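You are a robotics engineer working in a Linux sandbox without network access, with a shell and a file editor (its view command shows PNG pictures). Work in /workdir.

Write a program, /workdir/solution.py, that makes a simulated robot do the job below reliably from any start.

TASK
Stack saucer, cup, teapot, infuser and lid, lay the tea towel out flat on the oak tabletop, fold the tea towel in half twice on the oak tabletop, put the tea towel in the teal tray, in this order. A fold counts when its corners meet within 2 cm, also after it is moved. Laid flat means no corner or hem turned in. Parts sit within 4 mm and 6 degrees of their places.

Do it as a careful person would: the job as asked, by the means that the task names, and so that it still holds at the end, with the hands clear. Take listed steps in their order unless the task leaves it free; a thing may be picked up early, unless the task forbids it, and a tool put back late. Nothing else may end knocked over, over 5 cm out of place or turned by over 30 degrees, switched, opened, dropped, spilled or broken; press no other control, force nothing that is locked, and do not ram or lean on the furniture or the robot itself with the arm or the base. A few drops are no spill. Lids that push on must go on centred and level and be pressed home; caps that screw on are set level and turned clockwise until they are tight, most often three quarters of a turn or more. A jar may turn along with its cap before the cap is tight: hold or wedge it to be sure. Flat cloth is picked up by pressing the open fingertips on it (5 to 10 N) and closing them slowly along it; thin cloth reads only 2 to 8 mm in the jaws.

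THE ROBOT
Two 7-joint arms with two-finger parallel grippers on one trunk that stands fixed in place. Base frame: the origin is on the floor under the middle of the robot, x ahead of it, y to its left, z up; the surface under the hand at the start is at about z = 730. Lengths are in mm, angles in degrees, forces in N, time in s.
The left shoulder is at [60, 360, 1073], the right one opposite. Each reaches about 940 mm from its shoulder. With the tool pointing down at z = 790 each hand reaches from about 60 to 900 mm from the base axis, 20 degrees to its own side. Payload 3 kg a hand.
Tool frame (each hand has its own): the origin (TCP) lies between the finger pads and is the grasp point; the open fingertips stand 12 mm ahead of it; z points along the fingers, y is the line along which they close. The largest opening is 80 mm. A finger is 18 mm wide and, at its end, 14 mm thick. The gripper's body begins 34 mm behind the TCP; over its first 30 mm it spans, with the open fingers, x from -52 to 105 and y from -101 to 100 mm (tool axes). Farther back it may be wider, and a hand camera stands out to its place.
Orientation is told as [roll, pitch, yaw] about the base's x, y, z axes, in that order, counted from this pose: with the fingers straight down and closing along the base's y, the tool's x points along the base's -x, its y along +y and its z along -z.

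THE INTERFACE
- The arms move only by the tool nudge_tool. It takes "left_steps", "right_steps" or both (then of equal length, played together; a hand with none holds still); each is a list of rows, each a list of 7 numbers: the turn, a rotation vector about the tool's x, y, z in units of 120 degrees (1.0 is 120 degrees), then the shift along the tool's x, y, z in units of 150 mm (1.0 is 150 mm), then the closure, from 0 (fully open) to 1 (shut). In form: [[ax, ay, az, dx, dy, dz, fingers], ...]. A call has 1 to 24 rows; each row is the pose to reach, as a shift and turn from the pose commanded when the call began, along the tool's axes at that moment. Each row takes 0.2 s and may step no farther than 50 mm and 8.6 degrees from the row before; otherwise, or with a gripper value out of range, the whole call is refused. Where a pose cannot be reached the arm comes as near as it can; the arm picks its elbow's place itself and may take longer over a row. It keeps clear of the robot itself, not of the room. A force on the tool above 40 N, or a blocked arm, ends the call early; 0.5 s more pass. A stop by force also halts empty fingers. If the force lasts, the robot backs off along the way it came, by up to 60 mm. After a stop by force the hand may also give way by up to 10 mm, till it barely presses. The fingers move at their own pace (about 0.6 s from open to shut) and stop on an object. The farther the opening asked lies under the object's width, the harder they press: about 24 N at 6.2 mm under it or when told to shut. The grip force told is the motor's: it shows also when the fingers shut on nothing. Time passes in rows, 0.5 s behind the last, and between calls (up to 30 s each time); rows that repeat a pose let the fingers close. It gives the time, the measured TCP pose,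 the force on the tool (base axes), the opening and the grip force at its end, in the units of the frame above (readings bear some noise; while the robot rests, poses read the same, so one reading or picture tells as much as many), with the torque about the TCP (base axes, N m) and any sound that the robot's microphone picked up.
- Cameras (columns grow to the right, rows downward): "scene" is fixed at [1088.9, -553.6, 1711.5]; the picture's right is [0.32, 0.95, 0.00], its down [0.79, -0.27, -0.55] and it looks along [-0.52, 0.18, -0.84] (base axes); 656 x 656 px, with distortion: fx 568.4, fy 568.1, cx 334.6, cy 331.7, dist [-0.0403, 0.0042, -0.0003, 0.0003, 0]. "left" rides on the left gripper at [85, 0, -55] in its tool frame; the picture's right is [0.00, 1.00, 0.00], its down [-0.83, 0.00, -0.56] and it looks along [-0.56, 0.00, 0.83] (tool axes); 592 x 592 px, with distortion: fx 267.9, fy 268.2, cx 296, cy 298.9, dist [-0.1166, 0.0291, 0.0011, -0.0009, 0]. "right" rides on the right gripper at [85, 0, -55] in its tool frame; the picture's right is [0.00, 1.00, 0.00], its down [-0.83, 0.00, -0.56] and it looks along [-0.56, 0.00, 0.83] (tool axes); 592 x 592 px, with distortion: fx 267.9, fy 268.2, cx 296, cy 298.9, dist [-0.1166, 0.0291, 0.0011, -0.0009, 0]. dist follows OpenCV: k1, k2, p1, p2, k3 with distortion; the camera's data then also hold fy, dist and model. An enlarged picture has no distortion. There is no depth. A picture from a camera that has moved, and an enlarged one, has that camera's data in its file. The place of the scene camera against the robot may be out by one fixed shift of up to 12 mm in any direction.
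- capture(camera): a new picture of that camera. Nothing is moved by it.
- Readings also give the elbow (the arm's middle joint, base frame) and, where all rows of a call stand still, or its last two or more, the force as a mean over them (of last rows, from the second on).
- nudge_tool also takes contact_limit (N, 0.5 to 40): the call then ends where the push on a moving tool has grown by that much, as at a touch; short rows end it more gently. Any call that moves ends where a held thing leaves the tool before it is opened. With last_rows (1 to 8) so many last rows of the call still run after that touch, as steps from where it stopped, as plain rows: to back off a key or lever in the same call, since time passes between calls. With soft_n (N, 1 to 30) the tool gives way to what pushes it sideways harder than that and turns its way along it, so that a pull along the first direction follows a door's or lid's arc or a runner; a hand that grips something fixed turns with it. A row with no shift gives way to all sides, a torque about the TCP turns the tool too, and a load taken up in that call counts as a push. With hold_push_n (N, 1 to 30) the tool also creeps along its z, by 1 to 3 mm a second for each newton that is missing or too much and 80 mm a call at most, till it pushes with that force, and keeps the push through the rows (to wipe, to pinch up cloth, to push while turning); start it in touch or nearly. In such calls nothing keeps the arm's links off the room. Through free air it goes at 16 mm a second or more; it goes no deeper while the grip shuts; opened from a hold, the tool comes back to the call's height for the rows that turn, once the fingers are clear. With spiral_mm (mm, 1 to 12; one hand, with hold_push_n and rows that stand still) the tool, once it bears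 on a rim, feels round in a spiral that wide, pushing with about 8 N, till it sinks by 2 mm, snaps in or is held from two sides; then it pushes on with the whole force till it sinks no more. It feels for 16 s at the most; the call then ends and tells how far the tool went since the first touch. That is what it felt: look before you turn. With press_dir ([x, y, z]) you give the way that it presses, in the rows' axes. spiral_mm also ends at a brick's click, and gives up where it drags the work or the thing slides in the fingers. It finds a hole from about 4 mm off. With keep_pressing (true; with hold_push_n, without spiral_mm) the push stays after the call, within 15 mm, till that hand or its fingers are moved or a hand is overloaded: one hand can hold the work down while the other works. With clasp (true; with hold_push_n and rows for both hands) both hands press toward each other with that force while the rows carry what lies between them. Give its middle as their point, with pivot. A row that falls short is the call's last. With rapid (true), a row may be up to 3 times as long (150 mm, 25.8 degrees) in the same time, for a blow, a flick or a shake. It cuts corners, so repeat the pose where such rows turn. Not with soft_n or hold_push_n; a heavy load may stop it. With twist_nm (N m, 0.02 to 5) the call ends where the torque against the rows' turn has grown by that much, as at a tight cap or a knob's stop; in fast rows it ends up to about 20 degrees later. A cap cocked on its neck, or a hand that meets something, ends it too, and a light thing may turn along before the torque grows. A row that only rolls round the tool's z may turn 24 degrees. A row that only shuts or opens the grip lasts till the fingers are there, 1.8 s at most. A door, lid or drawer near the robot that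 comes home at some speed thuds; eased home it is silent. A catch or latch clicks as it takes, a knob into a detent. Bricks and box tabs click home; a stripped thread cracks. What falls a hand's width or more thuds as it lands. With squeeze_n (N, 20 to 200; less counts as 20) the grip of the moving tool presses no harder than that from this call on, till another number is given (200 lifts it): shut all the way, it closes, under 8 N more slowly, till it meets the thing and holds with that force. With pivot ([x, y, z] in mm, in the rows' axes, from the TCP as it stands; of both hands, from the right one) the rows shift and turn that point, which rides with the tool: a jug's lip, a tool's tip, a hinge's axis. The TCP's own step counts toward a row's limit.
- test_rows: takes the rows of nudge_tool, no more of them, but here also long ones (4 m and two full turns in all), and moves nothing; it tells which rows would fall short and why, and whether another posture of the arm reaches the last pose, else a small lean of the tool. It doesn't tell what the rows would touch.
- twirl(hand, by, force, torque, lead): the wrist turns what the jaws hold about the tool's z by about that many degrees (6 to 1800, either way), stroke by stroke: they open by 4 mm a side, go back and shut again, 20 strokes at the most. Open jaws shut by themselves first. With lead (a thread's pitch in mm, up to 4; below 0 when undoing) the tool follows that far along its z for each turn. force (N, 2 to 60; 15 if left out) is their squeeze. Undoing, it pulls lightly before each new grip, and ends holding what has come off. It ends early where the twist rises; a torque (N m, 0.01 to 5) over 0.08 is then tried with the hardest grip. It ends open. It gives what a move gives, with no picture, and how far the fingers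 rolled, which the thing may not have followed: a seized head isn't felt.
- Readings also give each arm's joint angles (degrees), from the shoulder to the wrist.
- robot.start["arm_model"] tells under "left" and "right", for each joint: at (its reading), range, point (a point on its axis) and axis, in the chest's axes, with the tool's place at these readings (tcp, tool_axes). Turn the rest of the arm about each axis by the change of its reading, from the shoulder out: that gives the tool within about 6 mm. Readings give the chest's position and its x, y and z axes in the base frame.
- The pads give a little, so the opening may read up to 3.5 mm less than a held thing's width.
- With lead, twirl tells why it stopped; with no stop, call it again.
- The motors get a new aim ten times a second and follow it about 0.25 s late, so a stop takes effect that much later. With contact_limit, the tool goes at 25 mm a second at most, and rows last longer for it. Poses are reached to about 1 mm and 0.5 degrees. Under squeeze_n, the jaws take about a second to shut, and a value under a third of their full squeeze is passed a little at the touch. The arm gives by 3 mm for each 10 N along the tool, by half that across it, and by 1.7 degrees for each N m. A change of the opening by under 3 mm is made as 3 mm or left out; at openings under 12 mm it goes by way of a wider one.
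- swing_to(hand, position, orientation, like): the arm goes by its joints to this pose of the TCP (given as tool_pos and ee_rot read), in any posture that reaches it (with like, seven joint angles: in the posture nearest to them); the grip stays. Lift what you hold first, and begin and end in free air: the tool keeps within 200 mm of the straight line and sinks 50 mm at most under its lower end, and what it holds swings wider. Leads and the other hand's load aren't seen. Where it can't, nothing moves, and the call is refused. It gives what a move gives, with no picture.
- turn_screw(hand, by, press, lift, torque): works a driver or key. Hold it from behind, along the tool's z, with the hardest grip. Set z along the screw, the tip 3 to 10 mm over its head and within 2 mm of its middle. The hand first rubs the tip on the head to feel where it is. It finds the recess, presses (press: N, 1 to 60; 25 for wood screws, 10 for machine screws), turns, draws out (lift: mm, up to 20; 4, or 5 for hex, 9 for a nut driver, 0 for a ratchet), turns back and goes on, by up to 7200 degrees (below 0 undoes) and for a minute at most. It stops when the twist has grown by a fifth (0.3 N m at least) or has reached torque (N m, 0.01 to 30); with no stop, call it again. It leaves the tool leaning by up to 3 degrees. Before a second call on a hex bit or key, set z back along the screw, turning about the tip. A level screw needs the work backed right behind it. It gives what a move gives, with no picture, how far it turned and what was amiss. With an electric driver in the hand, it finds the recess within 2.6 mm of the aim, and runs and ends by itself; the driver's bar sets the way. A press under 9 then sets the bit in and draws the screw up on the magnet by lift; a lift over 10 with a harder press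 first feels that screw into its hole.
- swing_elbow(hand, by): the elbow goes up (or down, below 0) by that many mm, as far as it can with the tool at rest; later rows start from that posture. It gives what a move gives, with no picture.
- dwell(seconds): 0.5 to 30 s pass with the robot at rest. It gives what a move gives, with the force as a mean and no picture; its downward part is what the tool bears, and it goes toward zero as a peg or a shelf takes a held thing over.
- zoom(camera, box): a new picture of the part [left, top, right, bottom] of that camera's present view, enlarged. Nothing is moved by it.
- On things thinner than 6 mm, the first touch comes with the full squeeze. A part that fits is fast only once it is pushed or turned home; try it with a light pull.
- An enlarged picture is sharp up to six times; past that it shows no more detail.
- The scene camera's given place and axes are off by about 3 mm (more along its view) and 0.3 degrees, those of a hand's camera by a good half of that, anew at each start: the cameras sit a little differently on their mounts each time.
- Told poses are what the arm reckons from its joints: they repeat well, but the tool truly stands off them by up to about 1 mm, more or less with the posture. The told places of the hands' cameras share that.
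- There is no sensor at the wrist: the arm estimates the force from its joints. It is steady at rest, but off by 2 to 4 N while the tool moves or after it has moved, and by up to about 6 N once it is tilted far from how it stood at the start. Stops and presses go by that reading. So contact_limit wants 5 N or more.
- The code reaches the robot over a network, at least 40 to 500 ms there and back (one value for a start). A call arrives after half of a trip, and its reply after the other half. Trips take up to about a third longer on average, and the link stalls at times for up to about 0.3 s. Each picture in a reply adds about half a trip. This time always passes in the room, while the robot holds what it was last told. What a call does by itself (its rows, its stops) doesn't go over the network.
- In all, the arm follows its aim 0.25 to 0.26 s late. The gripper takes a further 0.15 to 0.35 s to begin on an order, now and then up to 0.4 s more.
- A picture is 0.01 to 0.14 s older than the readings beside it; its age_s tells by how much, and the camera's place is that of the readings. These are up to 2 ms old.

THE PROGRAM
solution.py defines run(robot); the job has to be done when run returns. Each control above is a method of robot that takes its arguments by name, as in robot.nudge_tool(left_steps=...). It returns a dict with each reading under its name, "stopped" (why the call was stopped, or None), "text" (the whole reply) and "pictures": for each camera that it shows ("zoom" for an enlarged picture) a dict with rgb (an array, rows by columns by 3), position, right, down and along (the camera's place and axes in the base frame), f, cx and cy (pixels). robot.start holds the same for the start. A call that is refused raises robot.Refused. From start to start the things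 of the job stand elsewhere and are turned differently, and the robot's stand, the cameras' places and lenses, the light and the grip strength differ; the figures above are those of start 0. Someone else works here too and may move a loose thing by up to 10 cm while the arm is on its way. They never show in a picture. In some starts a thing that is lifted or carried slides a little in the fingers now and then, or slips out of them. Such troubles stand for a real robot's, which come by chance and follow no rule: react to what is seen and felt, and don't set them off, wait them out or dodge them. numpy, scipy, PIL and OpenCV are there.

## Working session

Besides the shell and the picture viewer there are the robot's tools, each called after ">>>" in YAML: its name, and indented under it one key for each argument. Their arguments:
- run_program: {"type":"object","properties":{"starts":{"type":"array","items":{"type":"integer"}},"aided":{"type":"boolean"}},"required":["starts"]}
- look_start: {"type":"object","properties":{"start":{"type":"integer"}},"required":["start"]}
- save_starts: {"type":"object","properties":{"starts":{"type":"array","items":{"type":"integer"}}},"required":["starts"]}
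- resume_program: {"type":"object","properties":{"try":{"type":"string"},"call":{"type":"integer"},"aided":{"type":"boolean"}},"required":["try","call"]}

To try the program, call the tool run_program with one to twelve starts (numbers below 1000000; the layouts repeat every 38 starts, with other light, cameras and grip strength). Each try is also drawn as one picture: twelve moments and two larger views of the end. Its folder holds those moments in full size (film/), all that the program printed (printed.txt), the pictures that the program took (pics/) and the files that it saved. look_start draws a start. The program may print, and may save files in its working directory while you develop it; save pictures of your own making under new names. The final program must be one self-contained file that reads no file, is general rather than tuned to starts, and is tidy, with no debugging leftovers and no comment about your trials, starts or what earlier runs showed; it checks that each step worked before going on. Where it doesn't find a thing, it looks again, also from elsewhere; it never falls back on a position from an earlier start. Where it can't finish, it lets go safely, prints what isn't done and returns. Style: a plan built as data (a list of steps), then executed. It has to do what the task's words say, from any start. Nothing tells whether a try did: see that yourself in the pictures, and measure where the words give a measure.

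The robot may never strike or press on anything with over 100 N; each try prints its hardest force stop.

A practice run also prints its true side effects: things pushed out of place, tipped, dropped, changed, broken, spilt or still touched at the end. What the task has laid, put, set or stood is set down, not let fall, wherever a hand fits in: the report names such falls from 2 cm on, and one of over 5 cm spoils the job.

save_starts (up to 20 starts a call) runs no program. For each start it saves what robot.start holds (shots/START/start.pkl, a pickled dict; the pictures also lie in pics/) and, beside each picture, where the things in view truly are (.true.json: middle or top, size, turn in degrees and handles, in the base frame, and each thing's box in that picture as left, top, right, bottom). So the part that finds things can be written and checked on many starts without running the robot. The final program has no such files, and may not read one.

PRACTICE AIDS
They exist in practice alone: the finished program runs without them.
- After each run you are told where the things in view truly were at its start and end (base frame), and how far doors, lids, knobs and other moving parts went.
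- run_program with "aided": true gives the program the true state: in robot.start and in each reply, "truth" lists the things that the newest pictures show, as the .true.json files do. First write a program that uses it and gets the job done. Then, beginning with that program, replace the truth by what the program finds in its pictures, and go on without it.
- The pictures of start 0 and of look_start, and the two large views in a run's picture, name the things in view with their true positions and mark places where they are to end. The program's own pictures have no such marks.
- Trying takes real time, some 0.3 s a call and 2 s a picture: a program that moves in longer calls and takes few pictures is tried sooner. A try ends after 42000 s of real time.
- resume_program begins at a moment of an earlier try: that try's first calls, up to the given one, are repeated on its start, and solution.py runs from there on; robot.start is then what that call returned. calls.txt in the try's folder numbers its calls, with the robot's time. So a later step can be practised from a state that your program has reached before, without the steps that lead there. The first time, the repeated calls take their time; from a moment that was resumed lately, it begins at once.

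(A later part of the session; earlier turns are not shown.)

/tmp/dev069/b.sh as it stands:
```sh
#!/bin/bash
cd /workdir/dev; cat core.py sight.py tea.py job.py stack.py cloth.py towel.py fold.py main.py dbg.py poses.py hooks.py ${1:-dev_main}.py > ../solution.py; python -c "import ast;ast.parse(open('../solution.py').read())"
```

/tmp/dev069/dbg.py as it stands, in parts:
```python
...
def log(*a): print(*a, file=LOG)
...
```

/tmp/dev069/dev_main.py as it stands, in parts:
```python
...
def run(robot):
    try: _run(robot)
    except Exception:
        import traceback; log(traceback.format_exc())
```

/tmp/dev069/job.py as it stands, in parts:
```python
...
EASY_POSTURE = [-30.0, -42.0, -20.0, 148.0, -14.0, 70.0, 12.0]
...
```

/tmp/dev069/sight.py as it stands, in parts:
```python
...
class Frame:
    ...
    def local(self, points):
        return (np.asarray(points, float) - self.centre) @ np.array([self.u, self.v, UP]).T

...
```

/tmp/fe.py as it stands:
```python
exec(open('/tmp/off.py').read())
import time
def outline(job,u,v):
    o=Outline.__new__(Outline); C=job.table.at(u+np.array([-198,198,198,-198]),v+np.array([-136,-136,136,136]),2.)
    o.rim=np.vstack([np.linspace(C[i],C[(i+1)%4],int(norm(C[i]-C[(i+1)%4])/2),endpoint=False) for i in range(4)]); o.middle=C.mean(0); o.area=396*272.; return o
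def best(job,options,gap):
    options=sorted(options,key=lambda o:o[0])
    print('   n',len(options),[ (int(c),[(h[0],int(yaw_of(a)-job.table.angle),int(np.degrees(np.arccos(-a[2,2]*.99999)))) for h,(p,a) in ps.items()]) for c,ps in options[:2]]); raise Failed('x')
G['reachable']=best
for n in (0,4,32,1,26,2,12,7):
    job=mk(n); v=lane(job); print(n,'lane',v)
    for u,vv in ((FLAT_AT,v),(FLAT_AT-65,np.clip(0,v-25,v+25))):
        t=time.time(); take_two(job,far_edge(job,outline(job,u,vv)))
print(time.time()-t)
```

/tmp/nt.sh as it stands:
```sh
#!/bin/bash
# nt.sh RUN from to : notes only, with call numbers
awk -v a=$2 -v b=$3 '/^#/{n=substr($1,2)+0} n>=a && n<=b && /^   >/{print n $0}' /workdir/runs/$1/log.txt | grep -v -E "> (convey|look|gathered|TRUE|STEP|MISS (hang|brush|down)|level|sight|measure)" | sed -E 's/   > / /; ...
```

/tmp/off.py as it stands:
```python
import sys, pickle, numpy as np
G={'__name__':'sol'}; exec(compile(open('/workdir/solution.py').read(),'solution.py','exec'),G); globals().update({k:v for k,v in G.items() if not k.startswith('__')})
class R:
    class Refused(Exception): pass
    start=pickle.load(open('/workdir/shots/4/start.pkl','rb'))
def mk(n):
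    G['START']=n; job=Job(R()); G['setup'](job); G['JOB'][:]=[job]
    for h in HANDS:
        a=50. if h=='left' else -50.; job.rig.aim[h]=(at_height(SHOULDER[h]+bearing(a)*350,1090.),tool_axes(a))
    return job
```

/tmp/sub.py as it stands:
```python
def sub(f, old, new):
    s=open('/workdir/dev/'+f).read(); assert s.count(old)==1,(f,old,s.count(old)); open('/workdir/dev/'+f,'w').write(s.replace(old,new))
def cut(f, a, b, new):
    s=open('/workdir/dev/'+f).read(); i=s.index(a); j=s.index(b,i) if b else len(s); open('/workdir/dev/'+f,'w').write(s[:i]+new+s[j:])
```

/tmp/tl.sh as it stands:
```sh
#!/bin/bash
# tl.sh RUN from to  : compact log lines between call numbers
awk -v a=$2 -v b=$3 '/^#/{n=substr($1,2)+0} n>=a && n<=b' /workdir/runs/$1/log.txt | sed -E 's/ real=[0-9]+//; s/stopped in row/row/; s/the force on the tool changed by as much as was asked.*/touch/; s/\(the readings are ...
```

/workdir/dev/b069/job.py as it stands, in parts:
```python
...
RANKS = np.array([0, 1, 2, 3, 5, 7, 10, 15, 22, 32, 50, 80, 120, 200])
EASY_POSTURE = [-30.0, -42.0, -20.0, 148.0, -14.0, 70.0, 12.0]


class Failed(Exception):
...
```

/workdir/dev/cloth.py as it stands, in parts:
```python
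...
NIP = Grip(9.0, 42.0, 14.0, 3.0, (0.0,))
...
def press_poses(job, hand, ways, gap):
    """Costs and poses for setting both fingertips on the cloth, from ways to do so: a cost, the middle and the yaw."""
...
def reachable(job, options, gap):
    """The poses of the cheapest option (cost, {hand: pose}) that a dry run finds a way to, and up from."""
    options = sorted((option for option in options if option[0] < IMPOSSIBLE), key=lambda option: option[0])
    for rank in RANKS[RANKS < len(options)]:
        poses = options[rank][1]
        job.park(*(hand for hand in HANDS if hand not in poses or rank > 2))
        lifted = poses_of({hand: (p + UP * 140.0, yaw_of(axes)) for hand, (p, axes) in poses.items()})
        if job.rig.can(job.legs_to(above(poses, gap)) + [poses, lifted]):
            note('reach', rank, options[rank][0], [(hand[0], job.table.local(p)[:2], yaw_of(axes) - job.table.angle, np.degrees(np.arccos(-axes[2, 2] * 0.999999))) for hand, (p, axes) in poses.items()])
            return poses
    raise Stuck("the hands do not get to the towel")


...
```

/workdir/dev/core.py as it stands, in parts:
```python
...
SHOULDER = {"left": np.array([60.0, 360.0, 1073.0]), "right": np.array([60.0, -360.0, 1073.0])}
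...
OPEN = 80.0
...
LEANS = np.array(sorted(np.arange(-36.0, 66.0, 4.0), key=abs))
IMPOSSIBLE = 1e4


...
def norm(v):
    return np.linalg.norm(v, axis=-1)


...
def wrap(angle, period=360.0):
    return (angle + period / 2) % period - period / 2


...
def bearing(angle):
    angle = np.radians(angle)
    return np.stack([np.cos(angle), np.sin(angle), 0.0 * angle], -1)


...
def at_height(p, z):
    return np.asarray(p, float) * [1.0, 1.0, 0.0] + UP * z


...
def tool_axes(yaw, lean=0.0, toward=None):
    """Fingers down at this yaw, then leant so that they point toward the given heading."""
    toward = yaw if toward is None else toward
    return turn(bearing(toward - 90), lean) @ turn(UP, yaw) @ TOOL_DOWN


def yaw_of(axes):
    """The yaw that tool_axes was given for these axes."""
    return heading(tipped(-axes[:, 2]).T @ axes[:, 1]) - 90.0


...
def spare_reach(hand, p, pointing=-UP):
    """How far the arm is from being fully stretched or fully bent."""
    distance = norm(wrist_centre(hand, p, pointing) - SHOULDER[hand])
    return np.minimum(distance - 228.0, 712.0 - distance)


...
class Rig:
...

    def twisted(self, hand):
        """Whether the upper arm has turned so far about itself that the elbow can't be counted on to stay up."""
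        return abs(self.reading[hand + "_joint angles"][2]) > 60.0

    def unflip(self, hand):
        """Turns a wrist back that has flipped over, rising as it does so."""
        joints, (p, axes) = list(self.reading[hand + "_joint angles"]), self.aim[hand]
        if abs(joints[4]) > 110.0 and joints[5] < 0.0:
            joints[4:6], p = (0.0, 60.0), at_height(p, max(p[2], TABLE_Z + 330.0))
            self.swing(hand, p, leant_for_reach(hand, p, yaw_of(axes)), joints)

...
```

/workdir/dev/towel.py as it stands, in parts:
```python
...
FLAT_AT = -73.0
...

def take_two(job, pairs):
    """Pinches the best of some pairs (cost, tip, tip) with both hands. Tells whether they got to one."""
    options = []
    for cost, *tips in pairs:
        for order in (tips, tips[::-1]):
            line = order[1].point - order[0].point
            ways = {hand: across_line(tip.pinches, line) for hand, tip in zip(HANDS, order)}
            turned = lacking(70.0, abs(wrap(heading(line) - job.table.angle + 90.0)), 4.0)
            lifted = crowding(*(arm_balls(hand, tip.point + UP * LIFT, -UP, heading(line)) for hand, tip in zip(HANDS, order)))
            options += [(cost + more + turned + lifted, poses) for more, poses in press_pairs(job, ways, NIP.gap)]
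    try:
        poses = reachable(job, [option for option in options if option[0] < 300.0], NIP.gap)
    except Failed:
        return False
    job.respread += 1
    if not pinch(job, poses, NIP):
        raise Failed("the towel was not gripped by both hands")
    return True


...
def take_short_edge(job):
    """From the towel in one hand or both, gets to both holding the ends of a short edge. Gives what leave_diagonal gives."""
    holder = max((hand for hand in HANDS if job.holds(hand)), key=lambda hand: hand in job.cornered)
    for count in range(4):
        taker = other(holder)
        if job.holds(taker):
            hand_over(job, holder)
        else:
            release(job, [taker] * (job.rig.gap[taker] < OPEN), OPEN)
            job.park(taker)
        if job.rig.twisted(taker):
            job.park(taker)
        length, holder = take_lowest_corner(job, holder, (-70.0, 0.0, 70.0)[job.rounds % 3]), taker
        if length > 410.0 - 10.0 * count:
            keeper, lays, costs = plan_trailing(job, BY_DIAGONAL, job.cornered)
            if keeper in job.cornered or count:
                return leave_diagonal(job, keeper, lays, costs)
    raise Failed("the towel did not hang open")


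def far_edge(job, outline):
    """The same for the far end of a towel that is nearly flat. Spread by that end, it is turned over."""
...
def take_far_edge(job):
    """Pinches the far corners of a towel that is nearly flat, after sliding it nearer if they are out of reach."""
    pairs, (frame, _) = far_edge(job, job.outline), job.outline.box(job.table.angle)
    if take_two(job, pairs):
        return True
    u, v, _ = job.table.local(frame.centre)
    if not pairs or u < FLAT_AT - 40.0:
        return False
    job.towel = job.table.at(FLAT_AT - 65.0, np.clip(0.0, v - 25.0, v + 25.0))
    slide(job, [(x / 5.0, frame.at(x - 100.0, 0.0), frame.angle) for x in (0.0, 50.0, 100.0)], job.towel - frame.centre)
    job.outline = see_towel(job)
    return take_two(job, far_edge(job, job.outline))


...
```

```bash
cd /tmp; python /workdir/dev/mock.py 3 2>&1 | grep -E -A6 "Trace|FAILED" | head -24 | cut -c1-160; cat > /tmp/fe2.py <<'EOF'
exec(open('/tmp/fe.py').read().split('for n in')[0])
for n in (0,4):
  job=mk(n)
  for u,vv in ((FLAT_AT-65,-23),(FLAT_AT-90,10)):
    _,a,b=far_edge(job,outline(job,u,vv))[0]
    for hand,tip in (('right',a),('left',b)):
        o=sorted(press_poses(job,hand,tip.pinches,42.),key=lambda o:o[0])
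        print(n,u,hand,int(norm((tip.pinches[0][1]-SHOULDER[hand])[:2])),len(o),[(int(c),int(wrap(yaw_of(x[hand][1]))),int(np.degrees(np.arccos(-x[hand][1][2,2]*.99999))),int(spare_reach(hand,x[hand][0],x[hand][1][:,2]))) for c,x in o[:3]])
for d in (780,800,820,840,860,880,900):
    p=at_height(SHOULDER['left']+bearing(-50.)*d,746.)
    print(d,[int(spare_reach('left',p,tool_axes(-50.,l)[:,2])) for l in (0,10,20,30,40,50)])
EOF
python /tmp/fe2.py
```

```text
   > FAILED lay the tea towel out flat can't multiply sequence by non-int of type 'numpy.bool' 183.20
Traceback (most recent call last):
  File "solution.py", line 2561, in run
    step.action(job)
    ~~~~~~~~~~~^^^^^
  File "solution.py", line 2272, in lay_flat
    open_out(job)
    ~~~~~~~~^^^^^
--
   > FAILED lay the tea towel out flat can't multiply sequence by non-int of type 'numpy.bool' 183.20
Traceback (most recent call last):
  File "solution.py", line 2561, in run
    step.action(job)
    ~~~~~~~~~~~^^^^^
  File "solution.py", line 2272, in lay_flat
    open_out(job)
    ~~~~~~~~^^^^^
--
   > FAILED lay the tea towel out flat can't multiply sequence by non-int of type 'numpy.bool' 183.20
Traceback (most recent call last):
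  File "solution.py", line 2561, in run
    step.action(job)
    ~~~~~~~~~~~^^^^^
  File "solution.py", line 2272, in lay_flat
0 -138.0 right 562 46 [(10, 90, 10, 231), (11, -90, 10, 231), (14, -90, 0, 222)]
0 -138.0 left 847 0 []
0 -163.0 right 528 56 [(0, -90, 0, 228), (8, -69, 0, 228), (9, -109, 0, 228)]
0 -163.0 left 806 0 []
4 -138.0 right 609 52 [(10, 90, 10, 184), (11, -90, 10, 184), (14, -109, 0, 176)]
4 -138.0 left 880 0 []
4 -163.0 right 576 62 [(0, -90, 0, 208), (10, -69, 0, 208), (10, -109, 0, 208)]
4 -163.0 left 838 0 []
780 [9, 40, 64, 81, 90, 89]
800 [-10, 20, 45, 62, 71, 71]
820 [-29, 1, 25, 43, 52, 53]
840 [-49, -18, 6, 24, 34, 34]
860 [-69, -38, -12, 5, 15, 16]
880 [-89, -57, -32, -14, -3, -2]
900 [-108, -77, -52, -33, -22, -21]
```

```bash
cd /workdir; sed -i "/Part('other'/d" dev/poses.py; python - <<'EOF'
exec(open('/tmp/sub.py').read())
sub('towel.py','[taker] * (job.rig.gap[taker] < OPEN)','[taker] if job.rig.gap[taker] < OPEN else []')
EOF
bash dev/b.sh; python /tmp/fe2.py | head -8; python /tmp/fe.py; cd /tmp; python /workdir/dev/mock.py 3 2>&1 | grep -E -A12 "Trace|FAILED|state" | head -30 | cut -c1-160
```

```text
0 -138.0 right 562 46 [(10, 90, 10, 231), (11, -90, 10, 231), (14, -90, 0, 222)]
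0 -138.0 left 847 3 [(89, 130, 30, 17), (104, 110, 30, 13), (118, 130, 40, 26)]
0 -163.0 right 528 56 [(0, -90, 0, 228), (8, -69, 0, 228), (9, -109, 0, 228)]
0 -163.0 left 806 14 [(32, -90, 10, 7), (39, -90, 20, 26), (42, -69, 20, 36)]
4 -138.0 right 609 52 [(10, 90, 10, 184), (11, -90, 10, 184), (14, -109, 0, 176)]
4 -138.0 left 880 0 []
4 -163.0 right 576 62 [(0, -90, 0, 208), (10, -69, 0, 208), (10, -109, 0, 208)]
4 -163.0 left 838 7 [(67, -69, 20, 4), (83, 130, 20, 7), (84, 130, 30, 25)]
0 lane -48.0
   n 0 []
   n 134 [(105, [('l', -230, 30), ('r', 90, 10)]), (109, [('l', -230, 30), ('r', -90, 10)])]
4 lane -28.0
   n 0 []
   n 122 [(108, [('l', -230, 30), ('r', -90, 0)]), (116, [('l', -230, 30), ('r', 90, 10)])]
32 lane -40.0
   n 478 [(68, [('l', -230, 20), ('r', 90, 10)]), (69, [('l', -230, 20), ('r', 90, 0)])]
   n 1223 [(21, [('l', -90, 10), ('r', 90, 10)]), (22, [('l', -90, 10), ('r', -90, 10)])]
1 lane -44.0
   n 102 [(81, [('l', -50, 10), ('r', 90, 0)]), (83, [('l', -50, 10), ('r', 90, 10)])]
   n 1307 [(12, [('l', -90, 0), ('r', 90, 10)]), (15, [('l', -90, 0), ('r', 90, 0)])]
26 lane -40.0
   n 1912 [(14, [('l', -90, 0), ('r', 90, 10)]), (15, [('l', -90, 0), ('r', 90, 0)])]
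   n 1596 [(11, [('l', -90, 0), ('r', 90, 10)]), (15, [('l', -90, 0), ('r', 90, 0)])]
2 lane -36.0
   n 40 [(146, [('l', -89, 0), ('r', -229, 40)]), (154, [('l', -109, 0), ('r', -229, 40)])]
   n 1189 [(33, [('l', -90, 0), ('r', -70, 10)]), (34, [('l', -90, 0), ('r', -250, 10)])]
12 lane -36.0
   n 0 []
   n 103 [(69, [('l', -89, 0), ('r', -229, 30)]), (74, [('l', -89, 10), ('r', -229, 30)])]
7 lane -40.0
   n 1374 [(14, [('l', -90, 0), ('r', 90, 10)]), (15, [('l', -90, 0), ('r', 90, 0)])]
   n 1729 [(12, [('l', -90, 0), ('r', 90, 10)]), (15, [('l', -90, 0), ('r', 90, 0)])]
0.25391077995300293
   > FAILED lay the tea towel out flat "local variable ''place'' is not defined" 244.60
obot, control)(**arguments)
  File "/workdir/dev/mock.py", line 74, in capture
    for poly,h,col in((rect(0,0,572,840),0,(185,144,98)),(rect(-71,278,350,240),14,(150,95,62)),(rect(-80,-300,250,182),35,(50,125,125)),(s.towel(),2,(190,200,7
                                                                                                                                          ~~~~~~~^^
  File "/workdir/dev/mock.py", line 54, in towel
    f=F['take_next_corner']; tip=at_height(f['place'],730); p=at_height(f['held'],730); w=np.cross(UP,unit(p-tip))*np.sign(np.cross(p-tip,TB.u)[2])*150
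                                           ~^^^^^^^^^
KeyError: "local variable ''place'' is not defined"

   > FAILED lay the tea towel out flat "local variable ''place'' is not defined" 314.80
obot, control)(**arguments)
  File "/workdir/dev/mock.py", line 74, in capture
    for poly,h,col in((rect(0,0,572,840),0,(185,144,98)),(rect(-71,278,350,240),14,(150,95,62)),(rect(-80,-300,250,182),35,(50,125,125)),(s.towel(),2,(190,200,7
                                                                                                                                          ~~~~~~~^^
  File "/workdir/dev/mock.py", line 54, in towel
    f=F['take_next_corner']; tip=at_height(f['place'],730); p=at_height(f['held'],730); w=np.cross(UP,unit(p-tip))*np.sign(np.cross(p-tip,TB.u)[2])*150
                                           ~^^^^^^^^^
KeyError: "local variable ''place'' is not defined"

   > FAILED lay the tea towel out flat "local variable ''place'' is not defined" 386.00
obot, control)(**arguments)
  File "/workdir/dev/mock.py", line 74, in capture
    for poly,h,col in((rect(0,0,572,840),0,(185,144,98)),(rect(-71,278,350,240),14,(150,95,62)),(rect(-80,-300,250,182),35,(50,125,125)),(s.towel(),2,(190,200,7
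                                                                                                                                          ~~~~~~~^^
  File "/workdir/dev/mock.py", line 54, in towel
    f=F['take_next_corner']; tip=at_height(f['place'],730); p=at_height(f['held'],730); w=np.cross(UP,unit(p-tip))*np.sign(np.cross(p-tip,TB.u)[2])*150
                                           ~^^^^^^^^^
KeyError: "local variable ''place'' is not defined"
```

```bash
cd /workdir; grep -n "take_next_corner\|contact_limit\|span\|crown" dev/mock.py | cut -c1-260; /tmp/nt.sh 069_start579 385 433 210 | grep -v convey | cut -c1-210;  /tmp/tl.sh 069_start579 400 408 250
```

```text
32:            if 'lower' in F and 'contact_limit' in k: stopped='touch'; r[3:6]*=1-F['lower']['beyond']/norm(r[3:6]*150)
53:        if 'take_next_corner' in F:
54:            f=F['take_next_corner']; tip=at_height(f['place'],730); p=at_height(f['held'],730); w=np.cross(UP,unit(p-tip))*np.sign(np.cross(p-tip,TB.u)[2])*150
392 flat [-80,-54,0] 2 [394,269] [4,1,3,8] 6 [5,3,4,6] TRUE[[121,-181,2],[104,90,1],[-286,77,1],[-275,-193,1]] 1.0
392 ends ([-75,-168,0] [-87,58,0]) TRUE[[121,-181,2],[104,90,1],[-286,77,1],[-275,-193,1]] 1.0
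392 reach 0 25 ((l [-87,58] -87 0) (r [-75,-168] -267 0))
398 choose lay the fold down 59 22 inf 
399 choose lay the fold down 61 16 inf 
400 choose lay the fold down 65 13 153 
401 choose lay the fold down 67 12 153 
402 choose lay the fold down 76 14 153 
403 choose lay the fold down 78 20 153 
404 choose lay the fold down 81 16 153 
405 choose lay the fold down 116 22 153 
406 choose lay the fold down 138 26 153 
406 choose lay the fold down 179 6 inf 
406 choose lay the fold down 322 0 inf 
406 choose lay the fold down 601 -12 inf 
406 choose lay the fold down 964 -16 inf 
406 choose lay the fold down 2748 -19 inf 
406 FAILED fold the tea towel in half no way was found to lay the fold down 717.80
430 reach 200 86 ((l [-250,62] -250 10) (r [-239,-183] -249 0))
433 FAILED  the way of the left and the right hand was barred 752.20
#400 test_rows   left hand would fall short: row 1 (row 1: the arm would meet the other arm; short by 50.0 mm and 0.0 degrees; another posture of the arm reaches the last pose)
>choose lay the fold down 65.75 13.12 153.00 
#401 test_rows   left hand would fall short: row 1 (row 1: the arm would meet the other arm; short by 50.0 mm and 0.0 degrees; another posture of the arm reaches the last pose)
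>choose lay the fold down 67.58 12.74 153.00 
#402 test_rows   left hand would fall short: row 1 (row 1: the arm would meet the other arm; short by 50.0 mm and 0.0 degrees; another posture of the arm reaches the last pose)
>choose lay the fold down 76.58 14.84 153.00 
#403 test_rows   left hand would fall short: row 1 (row 1: the arm would meet the other arm; short by 50.0 mm and 0.0 degrees; another posture of the arm reaches the last pose)
>choose lay the fold down 78.94 20.30 153.00 
#404 test_rows   left hand would fall short: row 1 (row 1: the arm would meet the other arm; short by 50.0 mm and 0.0 degrees; another posture of the arm reaches the last pose)
>choose lay the fold down 81.04 16.74 153.00 
#405 test_rows   left hand would fall short: row 1 (row 1: the arm would meet the other arm; short by 50.0 mm and 0.0 degrees; another posture of the arm reaches the last pose)
>choose lay the fold down 116.16 22.98 153.00 
#406 test_rows   left hand would fall short: row 1 (row 1: the arm would meet the other arm; short by 50.0 mm and 0.0 degrees; no clear posture reaches the last pose from here; it does with the tool turned by [-1.0,-30.0,5.0] degrees about the base a
>choose lay the fold down 138.00 26.00 153.00 
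>choose lay the fold down 179.98 6.37 inf 
>choose lay the fold down 322.34 0.19 inf 
>choose lay the fold down 601.42 -12.33 inf 
>choose lay the fold down 964.55 -16.41 inf 
>choose lay the fold down 2748.55 -19.48 inf 
>FAILED fold the tea towel in half no way was found to lay the fold down 717.80
>STEP lay the tea towel out flat 717.80 1663
#407 L[1] [580.3,23.3,801.8] [-0.1,0.5,-42.3] F[-0.27,0.61,0.45] w79.8/0 R[1] [748.2,-133.2,805.4] [0.2,0.0,137.9] F[2.09,-0.81,0.87] w80.2/0 t=722.3 
#408 L[4] [580.3,22.9,889.3] [-0.1,0.5,-42.3] F[1.2,2.5,0.2] w79.8/0 R[4] [748.4,-133.4,893.0] [0.2,-0.1,137.8] F[1.6,-1.3,-0.7] w80.2/0 t=724.4 
```

```bash
cd /workdir; sed -n 44,62p dev/mock.py | cut -c1-250; grep -E "^#(39[3-9]|43[0-3]) " runs/069_start579/log.txt | cut -c1-330
```

```text
            if name in F and 'release' in F and 'move_folded' not in F: s.state=name
        return s.reply(stopped)
    def test_rows(s,**k):
        assert all(len(v)<=24 for v in k.values()); return {'text':''}
    def swing_to(s,**k): return s.reply()
    def swing_elbow(s,**k): return s.reply()
    def dwell(s,**k): return s.reply()
    def towel(s):
        F=s.frames()
        if 'take_next_corner' in F:
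            f=F['take_next_corner']; tip=at_height(f['place'],730); p=at_height(f['held'],730); w=np.cross(UP,unit(p-tip))*np.sign(np.cross(p-tip,TB.u)[2])*150
            return np.array([tip,p,tip+w])
        J=G['JOB'][0]
        if 'spread' in F: return rect(-120,G['lane'](J),330,270)
        if 'gathered_width' in F: return F['gathered_width']['frame'].at(np.array([-99,99,99,-99]),np.array([-120,-120,120,120]))
        def fr(a,b): return Frame(J.towel,J.crease).at(np.array([-a,a,a,-a])/2,np.array([-b,-b,b,b])/2)
        if s.state=='draw_onto_table' and s.rounds==1: return np.array([TB.at(-276,-160),TB.at(60,-160),TB.at(116,-100),TB.at(116,110),TB.at(-276,110)])
        if s.state=='fold_across' or (s.state=='fold_again' and 'bring_within_reach' in F): return fr(199,275)
        if s.state=='fold_again': return fr(140,198)
#394 nudge_tool L[21] [590.3, 13.8, 836.9] [-0.1, 0.4, -55.6] F[-0.6, 0.7, 2.5] w49.8/0 q[-18,54,58,104,-56,56,10] R[21] [720.2, -241.5, 842.7] [0.3, -0.2, 114.3] F[2.6, 0.0, 1.5] w50.2/0 q[-135,-48,139,96,38,52,-126] t=712.8 real=3 
#395 nudge_tool L[4] [580.1, 22.0, 801.4] [-0.1, 0.5, -42.2] F[0.7, 0.4, 1.4] w49.8/0 R[4] [747.7, -133.9, 805.0] [0.4, 0.3, 137.9] F[1.2, -0.4, 0.0] w50.2/0 t=714.3 real=1 
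#396 swing_elbow  real=1  left hand out of reach, approached as far as the arm can: row 1
#397 swing_elbow  real=1  right hand out of reach, approached as far as the arm can: row 1
#398 test_rows  real=0  left hand would fall short: row 1, 4 (row 1: the arm would meet the other arm; short by 50.0 mm and 0.0 degrees; another posture of the arm reaches the last pose)
#399 test_rows  real=0  left hand would fall short: row 1, 4 (row 1: the arm would meet the other arm; short by 50.0 mm and 0.0 degrees; another posture of the arm reaches the last pose)
#430 test_rows  real=1  left hand would fall short: row 4 (row 4: the arm would meet the other arm; short by 118.0 mm and 34.0 degrees; another posture of the arm reaches the last pose)
#432 nudge_tool L[21] [548.7, 226.5, 1049.2] [-7.1, -0.5, -117.2] F[1.2, 0.0, 0.6] w41.8/0 q[38,-2,-22,123,-2,66,-101] R[21] [557.6, -451.8, 905.3] [0.1, 0.1, 84.6] F[1.1, -0.4, 1.0] w41.8/0 q[-114,-35,104,133,47,49,-127] t=748.0 real=3 
#433 nudge_tool L[17] [480.8, -43.6, 1030.0] [-2.3, -9.8, 167.9] F[0.5, 0.6, 1.7] w41.8/0 q[50,14,-8,105,5,71,-152] R[17] [633.0, -291.2, 819.8] [0.5, -0.3, 144.9] F[0.9, -1.7, 1.0] w41.8/0 q[-155,-30,162,120,16,33,-148] t=752.2 real=3 STOP stopped in row 11 (left hand): the arm was blocked (arm near the other arm); the commande
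```

```bash
cd /workdir; /tmp/nt.sh 069_start572 566 590 170 | grep -v convey | head -24; grep -E "^#(57[89]|58[0-3]) " runs/069_start572/log.txt | cut -c1-300; /tmp/nt.sh 069_start578 456 477 150 | grep -v convey | head -8; grep -E "^#(46[3-9]) " runs/069_start578/log.txt | cut -c1-300
```

```text
566 flat [-78,-33,0] -0 [400,274] [0,7,8,6] 6 [2,6,8,3] TRUE[[118,101,1],[113,-173,1],[-281,-170,1],[-277,101,1]] 0.99
566 FAILED  a corner or hem of the towel is turned in 1178.70
566 reach 0 32 ((l [-242,92] -266 0) (r [-250,-159] -270 0))
574 pinch 0 ((2 20) (2 21)) TRUE[[101,101,1],[95,-174,1],[-266,-170,1],[-259,101,1]] 0.93
577 choose spread the towel 33 26 inf 
578 choose spread the towel 35 34 inf 
579 choose spread the towel 36 35 inf 
580 choose spread the towel 36 27 inf 
581 choose spread the towel 40 37 inf 
582 choose spread the towel 41 20 inf 
583 choose spread the towel 42 20 inf 
584 choose spread the towel 43 32 inf 
585 choose spread the towel 45 30 inf 
586 choose spread the towel 46 34 inf 
587 choose spread the towel 49 14 inf 
588 choose spread the towel 55 25 inf 
589 choose spread the towel 61 20 inf 
590 choose spread the towel 75 25 inf 
590 FAILED  no way was found to spread the towel 1204.50
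#578 test_rows  real=1  right hand would fall short: row 4, 5, 6, 7 (row 4: joint 1 at its end (1 is at the shoulder); short by 9.0 mm and 1.0 degrees; another posture of the arm reaches the last pose)
#579 test_rows  real=1  right hand would fall short: row 4, 5, 6, 7 (row 4: joint 1 at its end (1 is at the shoulder); short by 27.0 mm and 0.0 degrees; another posture of the arm reaches the last pose)
#580 test_rows  real=1  right hand would fall short: row 4, 5, 6, 7 (row 4: joint 1 at its end (1 is at the shoulder); short by 11.0 mm and 1.0 degrees; another posture of the arm reaches the last pose)
#581 test_rows  real=1  right hand would fall short: row 4, 5, 6, 7 (row 4: joint 1 at its end (1 is at the shoulder); short by 18.0 mm and 0.0 degrees; another posture of the arm reaches the last pose)
#582 test_rows  real=1  right hand would fall short: row 4, 5, 6, 7 (row 4: joint 1 at its end (1 is at the shoulder); short by 25.0 mm and 2.0 degrees; another posture of the arm reaches the last pose)
#583 test_rows  real=1  right hand would fall short: row 4, 5, 6, 7 (row 4: joint 1 at its end (1 is at the shoulder); short by 27.0 mm and 2.0 degrees; another posture of the arm reaches the last pose)
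456 tips [-34,-37,0] (([-148,-279] 132) ([-100,-299] 70) ([-31,-58] 102) ([-228,54] 44) ([-226,33] 65) ([-237,-11] 130)) TRUE[[-96,-307,5],[-133,-83,8
456 reach 0 75 ((r [-55,-76] -35 30))
463 pinch 0 ((2 22)) TRUE[[-96,-307,5],[-131,-80,8],[-214,50,86],[-37,-70,4]] 0.39
464 choose spread the towel 52 35 56 
465 choose spread the towel 54 26 56 
466 choose spread the towel 56 31 inf 
467 choose spread the towel 61 35 110 
468 choose spread the towel 64 26 170 
#463 nudge_tool R[4] [505.4, -478.7, 751.6] [-0.2, 29.7, -35.4] F[-0.08, 0.43, 2.77] w2.4/23 t=678.6 real=5 
#464 test_rows  real=5  left hand would fall short: row 12 (row 12: the arm would meet the other arm; short by 19.0 mm and 0.0 degrees; another posture of the arm reaches the last pose) right hand would fall short: row 11 (row 11: the arm would meet the other arm; short by 11.0 mm and 0.0 degrees; a
#465 test_rows  real=2  left hand would fall short: row 12 (row 12: the arm would meet the other arm; short by 19.0 mm and 0.0 degrees; another posture of the arm reaches the last pose) right hand would fall short: row 11 (row 11: the arm would meet the other arm; short by 11.0 mm and 0.0 degrees; a
#466 test_rows  real=2  left hand would fall short: row 1, 2, 3, 10 (row 1: the arm would meet the other arm; short by 47.0 mm and 15.0 degrees; another posture of the arm reaches the last pose)
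#467 test_rows  real=3  left hand would fall short: row 12 (row 12: the arm would meet the other arm; short by 19.0 mm and 0.0 degrees; another posture of the arm reaches the last pose) right hand would fall short: row 11 (row 11: the arm would meet the other arm; short by 29.0 mm and 0.0 degrees; a
#468 test_rows  real=2  left hand would fall short: row 12 (row 12: the arm would meet the other arm; short by 19.0 mm and 0.0 degrees; another posture of the arm reaches the last pose) right hand would fall short: row 11 (row 11: the arm would meet the other arm; short by 49.0 mm and 0.0 degrees; a
#469 test_rows  real=2  left hand would fall short: row 12 (row 12: the arm would meet the other arm; short by 19.0 mm and 0.0 degrees; another posture of the arm reaches the last pose) right hand would fall short: row 11 (row 11: the arm would meet the other arm; short by 11.0 mm and 0.0 degrees; a
```

```bash
cd /workdir; cat > /tmp/tw.py <<'EOF'
import re,glob,sys
for d in sorted(glob.glob('/workdir/runs/%s_start*'%sys.argv[1])):
    last={}; out=[]
    L=open(d+'/log.txt').read().split('\n')
    for i,l in enumerate(L):
        for m in re.finditer(r'([LR])\[\d+\] (\[[^\]]*\]) \[[^\]]*\] F\[[^\]]*\] w([\d.]+)/\S+ q(\[[^\]]*\])',l):
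            h,p,w,q=m[1],[int(x) for x in eval(m[2])],float(m[3]),eval(m[4])
            if h in last and abs(q[2])>85 and abs(last[h][1][2])<=85:
                nxt=[k for k in L[i:i+30] if k.startswith('   >')][0].split()[1]
                print(d[-3:],l.split()[0],h,'w%d'%w,last[h][0],last[h][1][:3],'->',p,q[:3],nxt)
            last[h]=(p,q)
EOF
python /tmp/tw.py 069 | sed 's/, /,/g' | head -60
```

```text
570 #81 R w52 [449,-49,877] [-26,24,62] -> [384,-174,915] [-96,24,120] down
570 #196 L w80 [285,-333,814] [68,49,5] -> [495,417,1038] [-122,34,119] TRUE[[-286,-161,-74],[-286,101,-61],[42,79,1],[-4,-157,1]]
570 #349 R w80 [511,-502,1173] [81,-72,-84] -> [470,-242,1027] [86,-83,-108] air
570 #418 R w80 [304,-549,815] [-15,0,-22] -> [442,-378,1082] [125,56,-128] TRUE[[-294,119,-35],[-299,-148,-52],[52,-175,2],[58,91,18]]
570 #428 R w80 [601,-450,803] [56,59,-66] -> [481,-450,1086] [91,54,-118] TRUE[[-275,109,1],[-283,-162,5],[112,-178,2],[106,89,18]]
570 #448 R w80 [299,-548,746] [31,34,-51] -> [540,-466,1084] [70,29,-95] TRUE[[-275,108,1],[-283,-165,5],[112,-178,2],[106,89,18]]
570 #762 L w80 [272,-338,816] [45,59,39] -> [504,412,1028] [-99,69,109] TRUE[[-295,82,-85],[-288,-165,-96],[13,-187,2],[-43,64,20]]
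571 #117 L w79 [532,167,902] [-48,25,69] -> [531,169,979] [-65,31,91] sight
571 #274 L w77 [612,-112,744] [5,76,54] -> [454,565,1019] [-142,31,117] TRUE[[-83,-195,3],[-79,78,2],[-76,76,3],[-78,-196,5]]
571 #508 L w41 [281,625,1090] [-123,-73,53] -> [663,-34,807] [-117,-59,139] gathered
571 #683 L w2 [523,43,1247] [-64,-19,85] -> [497,-33,1006] [-74,-27,110] convey
571 #727 L w49 [282,627,1094] [-95,-48,38] -> [628,20,837] [-117,-45,144] choose
571 #807 L w79 [612,-108,744] [5,74,51] -> [457,566,1018] [-146,26,121] TRUE[[-81,-194,3],[-80,80,2],[-65,70,1],[-80,-195,13]]
572 #434 R w80 [567,-242,813] [-47,42,56] -> [534,-59,1082] [-66,25,105] TRUE[[7,100,1],[5,-176,1],[-293,-180,-97],[-298,91,-96]]
572 #568 R w41 [285,-629,1088] [8,-56,-47] -> [571,-289,838] [115,-55,-108] gathered
572 #597 R w80 [568,-94,1359] [73,23,-68] -> [347,-609,1123] [78,52,-133] station
573 #77 L w80 [483,257,901] [-68,-9,83] -> [503,302,876] [-90,-25,102] sight
573 #154 L w42 [283,628,1090] [-89,-45,34] -> [540,-83,803] [-105,-48,144] gathered
574 #130 R w52 [505,-50,877] [-32,42,69] -> [436,-173,915] [-77,27,99] down
574 #139 R w80 [436,-173,865] [-60,23,80] -> [437,-173,956] [-113,15,138] sight
575 #82 R w52 [503,-47,877] [-31,40,67] -> [432,-172,916] [-78,26,101] down
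575 #91 R w79 [433,-171,864] [-60,21,80] -> [433,-171,956] [-116,15,142] sight
575 #634 R w79 [406,-403,1083] [-39,-55,32] -> [585,-439,804] [-126,-50,119] TRUE[[-279,102,1],[-265,-171,7],[130,-159,10],[77,86,1]]
575 #796 L w79 [352,-349,758] [66,66,3] -> [501,469,1028] [-113,50,108] TRUE[[-82,-195,1],[-81,82,5],[-100,100,1],[-85,-173,16]]
577 #100 L w79 [486,231,948] [-67,-50,82] -> [618,328,876] [-124,-31,127] sight
577 #108 L w50 [484,231,916] [-61,-12,80] -> [485,231,865] [-94,-14,115] down
577 #124 L w79 [476,323,921] [-74,-42,83] -> [468,351,856] [-86,-50,96] sight
577 #174 L w1 [567,3,1141] [-42,39,67] -> [575,127,1300] [-109,-7,129] level
577 #252 L w80 [382,73,813] [-19,24,51] -> [480,-44,1078] [-54,-3,100] TRUE[[2,111,11],[18,-162,1],[-305,-170,-81],[-291,99,-99]]
578 #294 L w1 [321,-359,792] [64,61,9] -> [592,-343,1127] [15,76,88] convey
578 #323 L w80 [601,131,1174] [-46,20,56] -> [497,-165,1044] [-104,-43,141] air
578 #431 L w80 [599,132,1174] [-53,23,65] -> [539,-210,1063] [-109,-45,146] air
578 #547 R w2 [661,-544,1155] [-53,20,38] -> [359,-568,893] [-142,48,97] convey
578 #581 R w80 [390,-405,1082] [-43,-61,35] -> [587,-437,803] [-122,-57,114] TRUE[[121,-190,2],[112,84,14],[-269,95,1],[-275,-173,1]]
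578 #623 R w80 [475,-380,1089] [-77,-55,59] -> [475,-381,805] [-105,-48,108] TRUE[[72,-89,1],[-199,-33,1],[-202,-39,2],[63,-90,2]]
578 #731 R w42 [496,-382,1091] [-86,-61,63] -> [596,-473,803] [-124,-66,110] gathered
578 #765 R w80 [718,-639,792] [-55,62,44] -> [426,-319,991] [-124,42,133] tips
578 #791 R w80 [414,-407,1083] [-55,-62,47] -> [596,-453,804] [-122,-64,111] TRUE[[-279,-174,1],[-264,96,4],[127,81,4],[110,-185,18]]
578 #880 L w80 [378,-380,762] [42,85,58] -> [574,382,1009] [-90,47,97] TRUE[[-21,-21,5],[27,-23,1],[-226,31,8],[3,12,68]]
578 #962 L w80 [307,-346,836] [47,58,35] -> [503,416,1029] [-100,68,109] TRUE[[38,-192,5],[-26,64,1],[-298,73,-75],[-290,-189,-65]]
579 #210 R w50 [281,-625,1088] [-100,-51,42] -> [707,-231,838] [-133,-46,139] choose
579 #281 R w80 [286,-628,1090] [-100,-50,42] -> [737,-290,1057] [-127,-29,127] tray
579 #334 L w1 [593,198,1237] [-61,-1,77] -> [479,-37,1004] [-71,-25,110] convey
579 #394 R w50 [353,-598,1092] [-97,-51,48] -> [720,-241,842] [-135,-48,139] choose
579 #432 R w41 [357,-626,1069] [-112,-56,59] -> [557,-451,905] [-114,-35,104] FAILED
579 #879 L w80 [285,629,1088] [-9,-45,-36] -> [663,250,1179] [106,-55,-91] look
582 #507 L w79 [283,628,1088] [-11,-44,-34] -> [625,315,1222] [97,-44,-92] look
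582 #562 R w79 [570,-55,1052] [-56,76,76] -> [543,-252,1201] [-111,40,113] FAILED
582 #728 L w79 [625,312,1224] [98,-63,-83] -> [609,106,1103] [116,-84,-95] air
582 #807 L w2 [501,279,792] [30,19,-17] -> [706,215,1155] [-112,-20,114] convey
596 #614 L w2 [490,-141,1241] [-18,19,60] -> [483,-29,1402] [-87,-24,101] level
596 #859 L w80 [492,-151,756] [7,69,53] -> [412,-97,1089] [-24,36,90] TRUE[[-201,0,1],[-202,20,3],[-197,19,2],[-197,3,2]]
602 #127 R w79 [469,-693,1049] [-102,19,69] -> [519,-346,1082] [-106,16,112] TRUE[[-95,4,5],[-125,-98,8],[-109,-23,36],[23,118,1]]
```

```bash
cd /workdir; python - <<'EOF'
exec(open('/tmp/sub.py').read())
cut('core.py','    def twisted','    def unflip','''    def twisted(self, hand):
        """Whether the upper arm has turned about itself, or would as it passes the vertical, and so wound up the shoulder."""
        _, forward, roll = self.reading[hand + "_joint angles"][:3]
        return abs(roll) > 60.0 or (forward < 0.0 and abs(roll - EASY_POSTURE[2]) > 20.0)

''')
sub('job.py','EASY_POSTURE = [-30.0, -42.0, -20.0, 148.0, -14.0, 70.0, 12.0]\n','')
sub('core.py','IMPOSSIBLE = 1e4\n','EASY_POSTURE = [-30.0, -42.0, -20.0, 148.0, -14.0, 70.0, 12.0]\nIMPOSSIBLE = 1e4\n')
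sub('cloth.py','if hand not in poses or rank > 2))','if hand not in poses or rank > 2 or job.rig.twisted(hand)))')
sub('towel.py','def take_two(job, pairs):','def take_two(job, pairs, limit=300.0):')
sub('towel.py','if option[0] < 300.0], NIP.gap)','if option[0] < limit], NIP.gap)')
sub('towel.py','''    if take_two(job, pairs):
        return True
    u, v, _ = job.table.local(frame.centre)
    if not pairs or u < FLAT_AT - 40.0:
        return False
''','''    u, v, _ = job.table.local(frame.centre)
    if not pairs or u < FLAT_AT - 40.0:
        return take_two(job, pairs)
    if take_two(job, pairs, 90.0):
        return True
''')
sub('mock.py',"tip=at_height(f['place'],730); p=at_height(f['held'],730)","tip=at_height(f['places'][max(f['places'])],730); p=at_height(f['held'],730)")
EOF
bash dev/b.sh; cd /tmp; python /workdir/dev/mock.py 3 2>&1 | grep -E -A12 "Trace|FAILED|state" | head -20 | cut -c1-160; cd /workdir; grep -h -E "MISS (fold|scoop|rim|in|tray|slid) |VARIANT|> tray \[" runs/069_start577/log.txt | cut -c1-150
```

```text
   > FAILED lay the tea towel out flat a corner or hem of the towel is turned in 381.40
3 state put_away sim s 616 calls 338 cpu 30
   > VARIANT B
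   > MISS fold [[-1,-137,12],[-2,138,1],[4,137,1],[0,-139,1]] f1 [11,6] max 277 top 15 w [] t 546.6
   > MISS fold [[0,3,16],[17,4,3],[-5,-8,1],[-11,0,3]] f1 [17,25] max 28 top 27 w [] t 604.0
   > MISS slid [[0,2,17],[16,4,3],[-5,-8,2],[-11,1,3]] f1 [18,24] max 27 top 26 w [] t 636.2
   > MISS scoop [[3,-4,20],[15,7,3],[-6,-6,1],[-11,3,3]] f1 [23,25] max 26 top 31 w [12.9] t 659.4
   > MISS rim [[15,-4,18],[12,8,3],[-10,-5,2],[-17,0,4]] f1 [35,26] max 35 top 26 w [10.6] t 663.6
   > MISS in [[15,-4,18],[12,8,3],[-10,-5,2],[-17,0,4]] f1 [35,26] max 35 top 26 w [10.6] t 667.1
   > tray [-106.2, 101.3] [93.2, 255.2] [144.0, 195.9] [13.1, 5.9, 5.6, 2.1] 9.13 TRUE[[48,-87,18],[60,-84,3],[47,-62,2],[52,-55,4]] 0.28
   > MISS tray [[15,-4,18],[12,8,3],[-10,-5,2],[-17,0,4]] f1 [35,26] max 35 top 26 w [] t 677.5
   > MISS fold [[-2,-139,8],[-3,136,1],[2,140,1],[2,-137,1]] f1 [9,6] max 278 top 14 w [] t 1002.2
   > MISS fold [[10,-4,1],[-4,-2,3],[-6,2,2],[-1,3,1]] f1 [14,5] max 17 top 20 w [] t 1057.7
   > MISS slid [[10,-5,1],[-3,-2,3],[-6,3,3],[0,3,1]] f1 [13,6] max 18 top 20 w [] t 1090.6
   > MISS scoop [[10,-5,1],[-3,0,4],[-6,3,2],[0,3,1]] f1 [13,5] max 18 top 23 w [4.9] t 1118.5
   > MISS rim [[10,-5,1],[-3,-1,3],[-6,2,1],[-1,3,1]] f1 [13,5] max 17 top 124 w [4.9] t 1121.8
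   > MISS in [[7,-5,5],[-2,0,8],[-4,2,7],[-1,3,6]] f1 [11,3] max 12 top 30 w [4.9] t 1125.2
   > tray [-102.6, -64.6] [101.7, 83.3] [142.7, 201.5] [6.0, 3.6, 3.3, 2.5] 3.70 TRUE[[-142,-230,5],[-137,-222,8],[-134,-220,7],[-134,-223,6]] 0.26
   > MISS tray [[7,-5,5],[-2,0,8],[-4,3,7],[-1,3,6]] f1 [11,4] max 12 top 21 w [] t 1135.8
   > VARIANT A
   > MISS fold [[-2,-135,9],[-1,140,5],[3,134,2],[1,-140,1]] f1 [10,8] max 280 top 16 w [] t 1383.2
   > MISS fold [[-8,-1,10],[7,3,1],[2,-2,2],[-1,0,4]] f1 [9,7] max 17 top 22 w [] t 1446.3
   > MISS slid [[-6,-2,10],[6,4,1],[2,-1,2],[-1,0,4]] f1 [8,7] max 16 top 23 w [] t 1478.6
   > MISS scoop [[-3,-9,13],[6,6,1],[0,1,2],[-4,2,4]] f1 [14,8] max 21 top 25 w [14.1] t 1501.1
   > MISS rim [[14,-11,10],[22,8,1],[-16,1,1],[-20,2,3]] f1 [37,38] max 42 top 128 w [14.1] t 1504.7
   > MISS in [[7,-9,19],[8,16,5],[-8,-2,36],[-7,-5,46]] f1 [30,39] max 48 top 46 w [14.1] t 1508.1
   > tray [-100.3, -65.6] [106.7, 94.5] [151.9, 195.0] [13.5, 14.8, 8.7, 6.0] 10.70 TRUE[[29,-235,18],[53,-238,5],[36,-221,36],[33,-222,46]] 0.27
   > MISS tray [[6,-9,18],[8,16,5],[-8,-2,36],[-7,-5,46]] f1 [31,39] max 48 top 46 w [] t 1518.7
```

```bash
cd /workdir; cat /tmp/cr.py | head -12; python - <<'EOF'
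import re,subprocess
out=[]
for s in (577,):
    n=0
    for l in open('/workdir/runs/069_start%d/log.txt'%s):
        if l.startswith('#'): n=int(l.split()[0][1:])
        if re.match(r'   > MISS (slid|scoop|rim|in|tray) ',l): out.append('069_start%d:%d'%(s,n))
print(out); subprocess.run(['python','/tmp/cr.py','5','270']+out)
EOF
grep -h -E "MISS (scoop|in) |VARIANT" runs/069_start*/log.txt | cut -c6-120
```

```text
# crops round the towel from saved pictures: cr.py cols size RUN:N ...
import sys,pickle,cv2,numpy as np
cols,size=int(sys.argv[1]),int(sys.argv[2]); ims=[]
for a in sys.argv[3:]:
    run,n=a.split(':'); f='/workdir/runs/%s/shots/%03d'%(run,int(n)); im=cv2.imread(f+'.png'); d=pickle.load(open(f+'.pkl','rb'))
    if d['control']=='capture' and d['camera']!='scene':
        x=im.astype(float); m=((np.log(x[...,1]+4)*2-np.log(x[...,0]+4)-np.log(x[...,2]+4))>0.7).astype(np.uint8)
        k,lab,st,_=cv2.connectedComponentsWithStats(m)
        if k>1:
            i=1+np.argmax(st[1:,4]); x0,y0,w,h=st[i,:4]; r=max(w,h)//2+14; cx,cy=x0+w//2,y0+h//2
            im=cv2.copyMakeBorder(im,400,400,400,400,0)[cy-r+400:cy+r+400,cx-r+400:cx+r+400]
    im=cv2.resize(im,(size,size),interpolation=cv2.INTER_CUBIC if im.shape[0]<size else cv2.INTER_AREA); cv2.putText(im,a[-9:],(4,16),0,0.5,(0,0,255),1); ims.append(im)
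['069_start577:341', '069_start577:352', '069_start577:355', '069_start577:357', '069_start577:365', '069_start577:573', '069_start577:587', '069_start577:589', '069_start577:591', '069_start577:599', '069_start577:777', '069_start577:788', '069_start577:790', '069_start577:792', '069_start577:800']
VARIANT A
VARIANT B
MISS scoop [[0,0,3],[-7,-3,5],[-2,-3,6],[9,6,1]] f1 [11,5] max 18 top 24 w [5.1] t 648.5
MISS in [[0,-1,7],[-5,-3,9],[-2,-1,10],[7,4,5]] f1 [9,4] max 14 top 50 w [4.9] t 654.8
VARIANT A
VARIANT A
VARIANT B
MISS scoop [[4,1,4],[-7,5,3],[-6,1,4],[9,-7,1]] f1 [10,5] max 19 top 32 w [4.6] t 648.2
MISS in [[3,2,9],[-4,4,11],[-3,-3,11],[4,-3,5]] f1 [6,7] max 12 top 45 w [4.6] t 653.7
VARIANT A
MISS scoop [[-4,2,9],[14,-4,1],[-4,0,1],[-7,2,1]] f1 [9,19] max 22 top 29 w [13.7] t 1095.3
MISS in [[3,2,12],[6,-9,5],[-5,1,5],[-5,5,6]] f1 [10,15] max 17 top 37 w [13.0] t 1100.8
VARIANT B
VARIANT A
VARIANT B
VARIANT B
MISS scoop [[3,-4,20],[15,7,3],[-6,-6,1],[-11,3,3]] f1 [23,25] max 26 top 31 w [12.9] t 659.4
MISS in [[15,-4,18],[12,8,3],[-10,-5,2],[-17,0,4]] f1 [35,26] max 35 top 26 w [10.6] t 667.1
MISS scoop [[10,-5,1],[-3,0,4],[-6,3,2],[0,3,1]] f1 [13,5] max 18 top 23 w [4.9] t 1118.5
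MISS in [[7,-5,5],[-2,0,8],[-4,2,7],[-1,3,6]] f1 [11,3] max 12 top 30 w [4.9] t 1125.2
VARIANT A
MISS scoop [[-3,-9,13],[6,6,1],[0,1,2],[-4,2,4]] f1 [14,8] max 21 top 25 w [14.1] t 1501.1
MISS in [[7,-9,19],[8,16,5],[-8,-2,36],[-7,-5,46]] f1 [30,39] max 48 top 46 w [14.1] t 1508.1
VARIANT A
VARIANT B
MISS scoop [[-4,-2,3],[10,-4,1],[-1,2,1],[-5,4,2]] f1 [6,13] max 17 top 30 w [5.3] t 520.4
MISS in [[-4,-2,9],[6,-4,5],[-1,3,6],[-1,3,7]] f1 [7,10] max 10 top 53 w [5.3] t 527.0
VARIANT A
VARIANT A
MISS scoop [[-5,4,6],[-2,2,5],[14,-6,1],[-6,1,8]] f1 [4,18] max 22 top 27 w [8.6] t 1154.7
MISS in [[-4,2,10],[-1,1,9],[10,-7,5],[-5,4,11]] f1 [2,15] max 20 top 41 w [7.4] t 1160.1
VARIANT B
VARIANT A
MISS scoop [[-8,2,4],[2,1,1],[14,-7,1],[-9,4,6]] f1 [3,14] max 25 top 24 w [13.3] t 930.6
MISS in [[-8,0,7],[-7,3,5],[8,-3,5],[6,0,11]] f1 [15,16] max 16 top 42 w [12.1] t 937.1
VARIANT B
MISS scoop [[10,-5,1],[-8,4,6],[-8,2,4],[7,0,2]] f1 [6,3] max 20 top 26 w [9.0] t 1407.3
MISS in [[9,-6,5],[-6,4,10],[-5,2,8],[3,0,6]] f1 [9,3] max 19 top 57 w [7.8] t 1413.5
VARIANT A
VARIANT A
```

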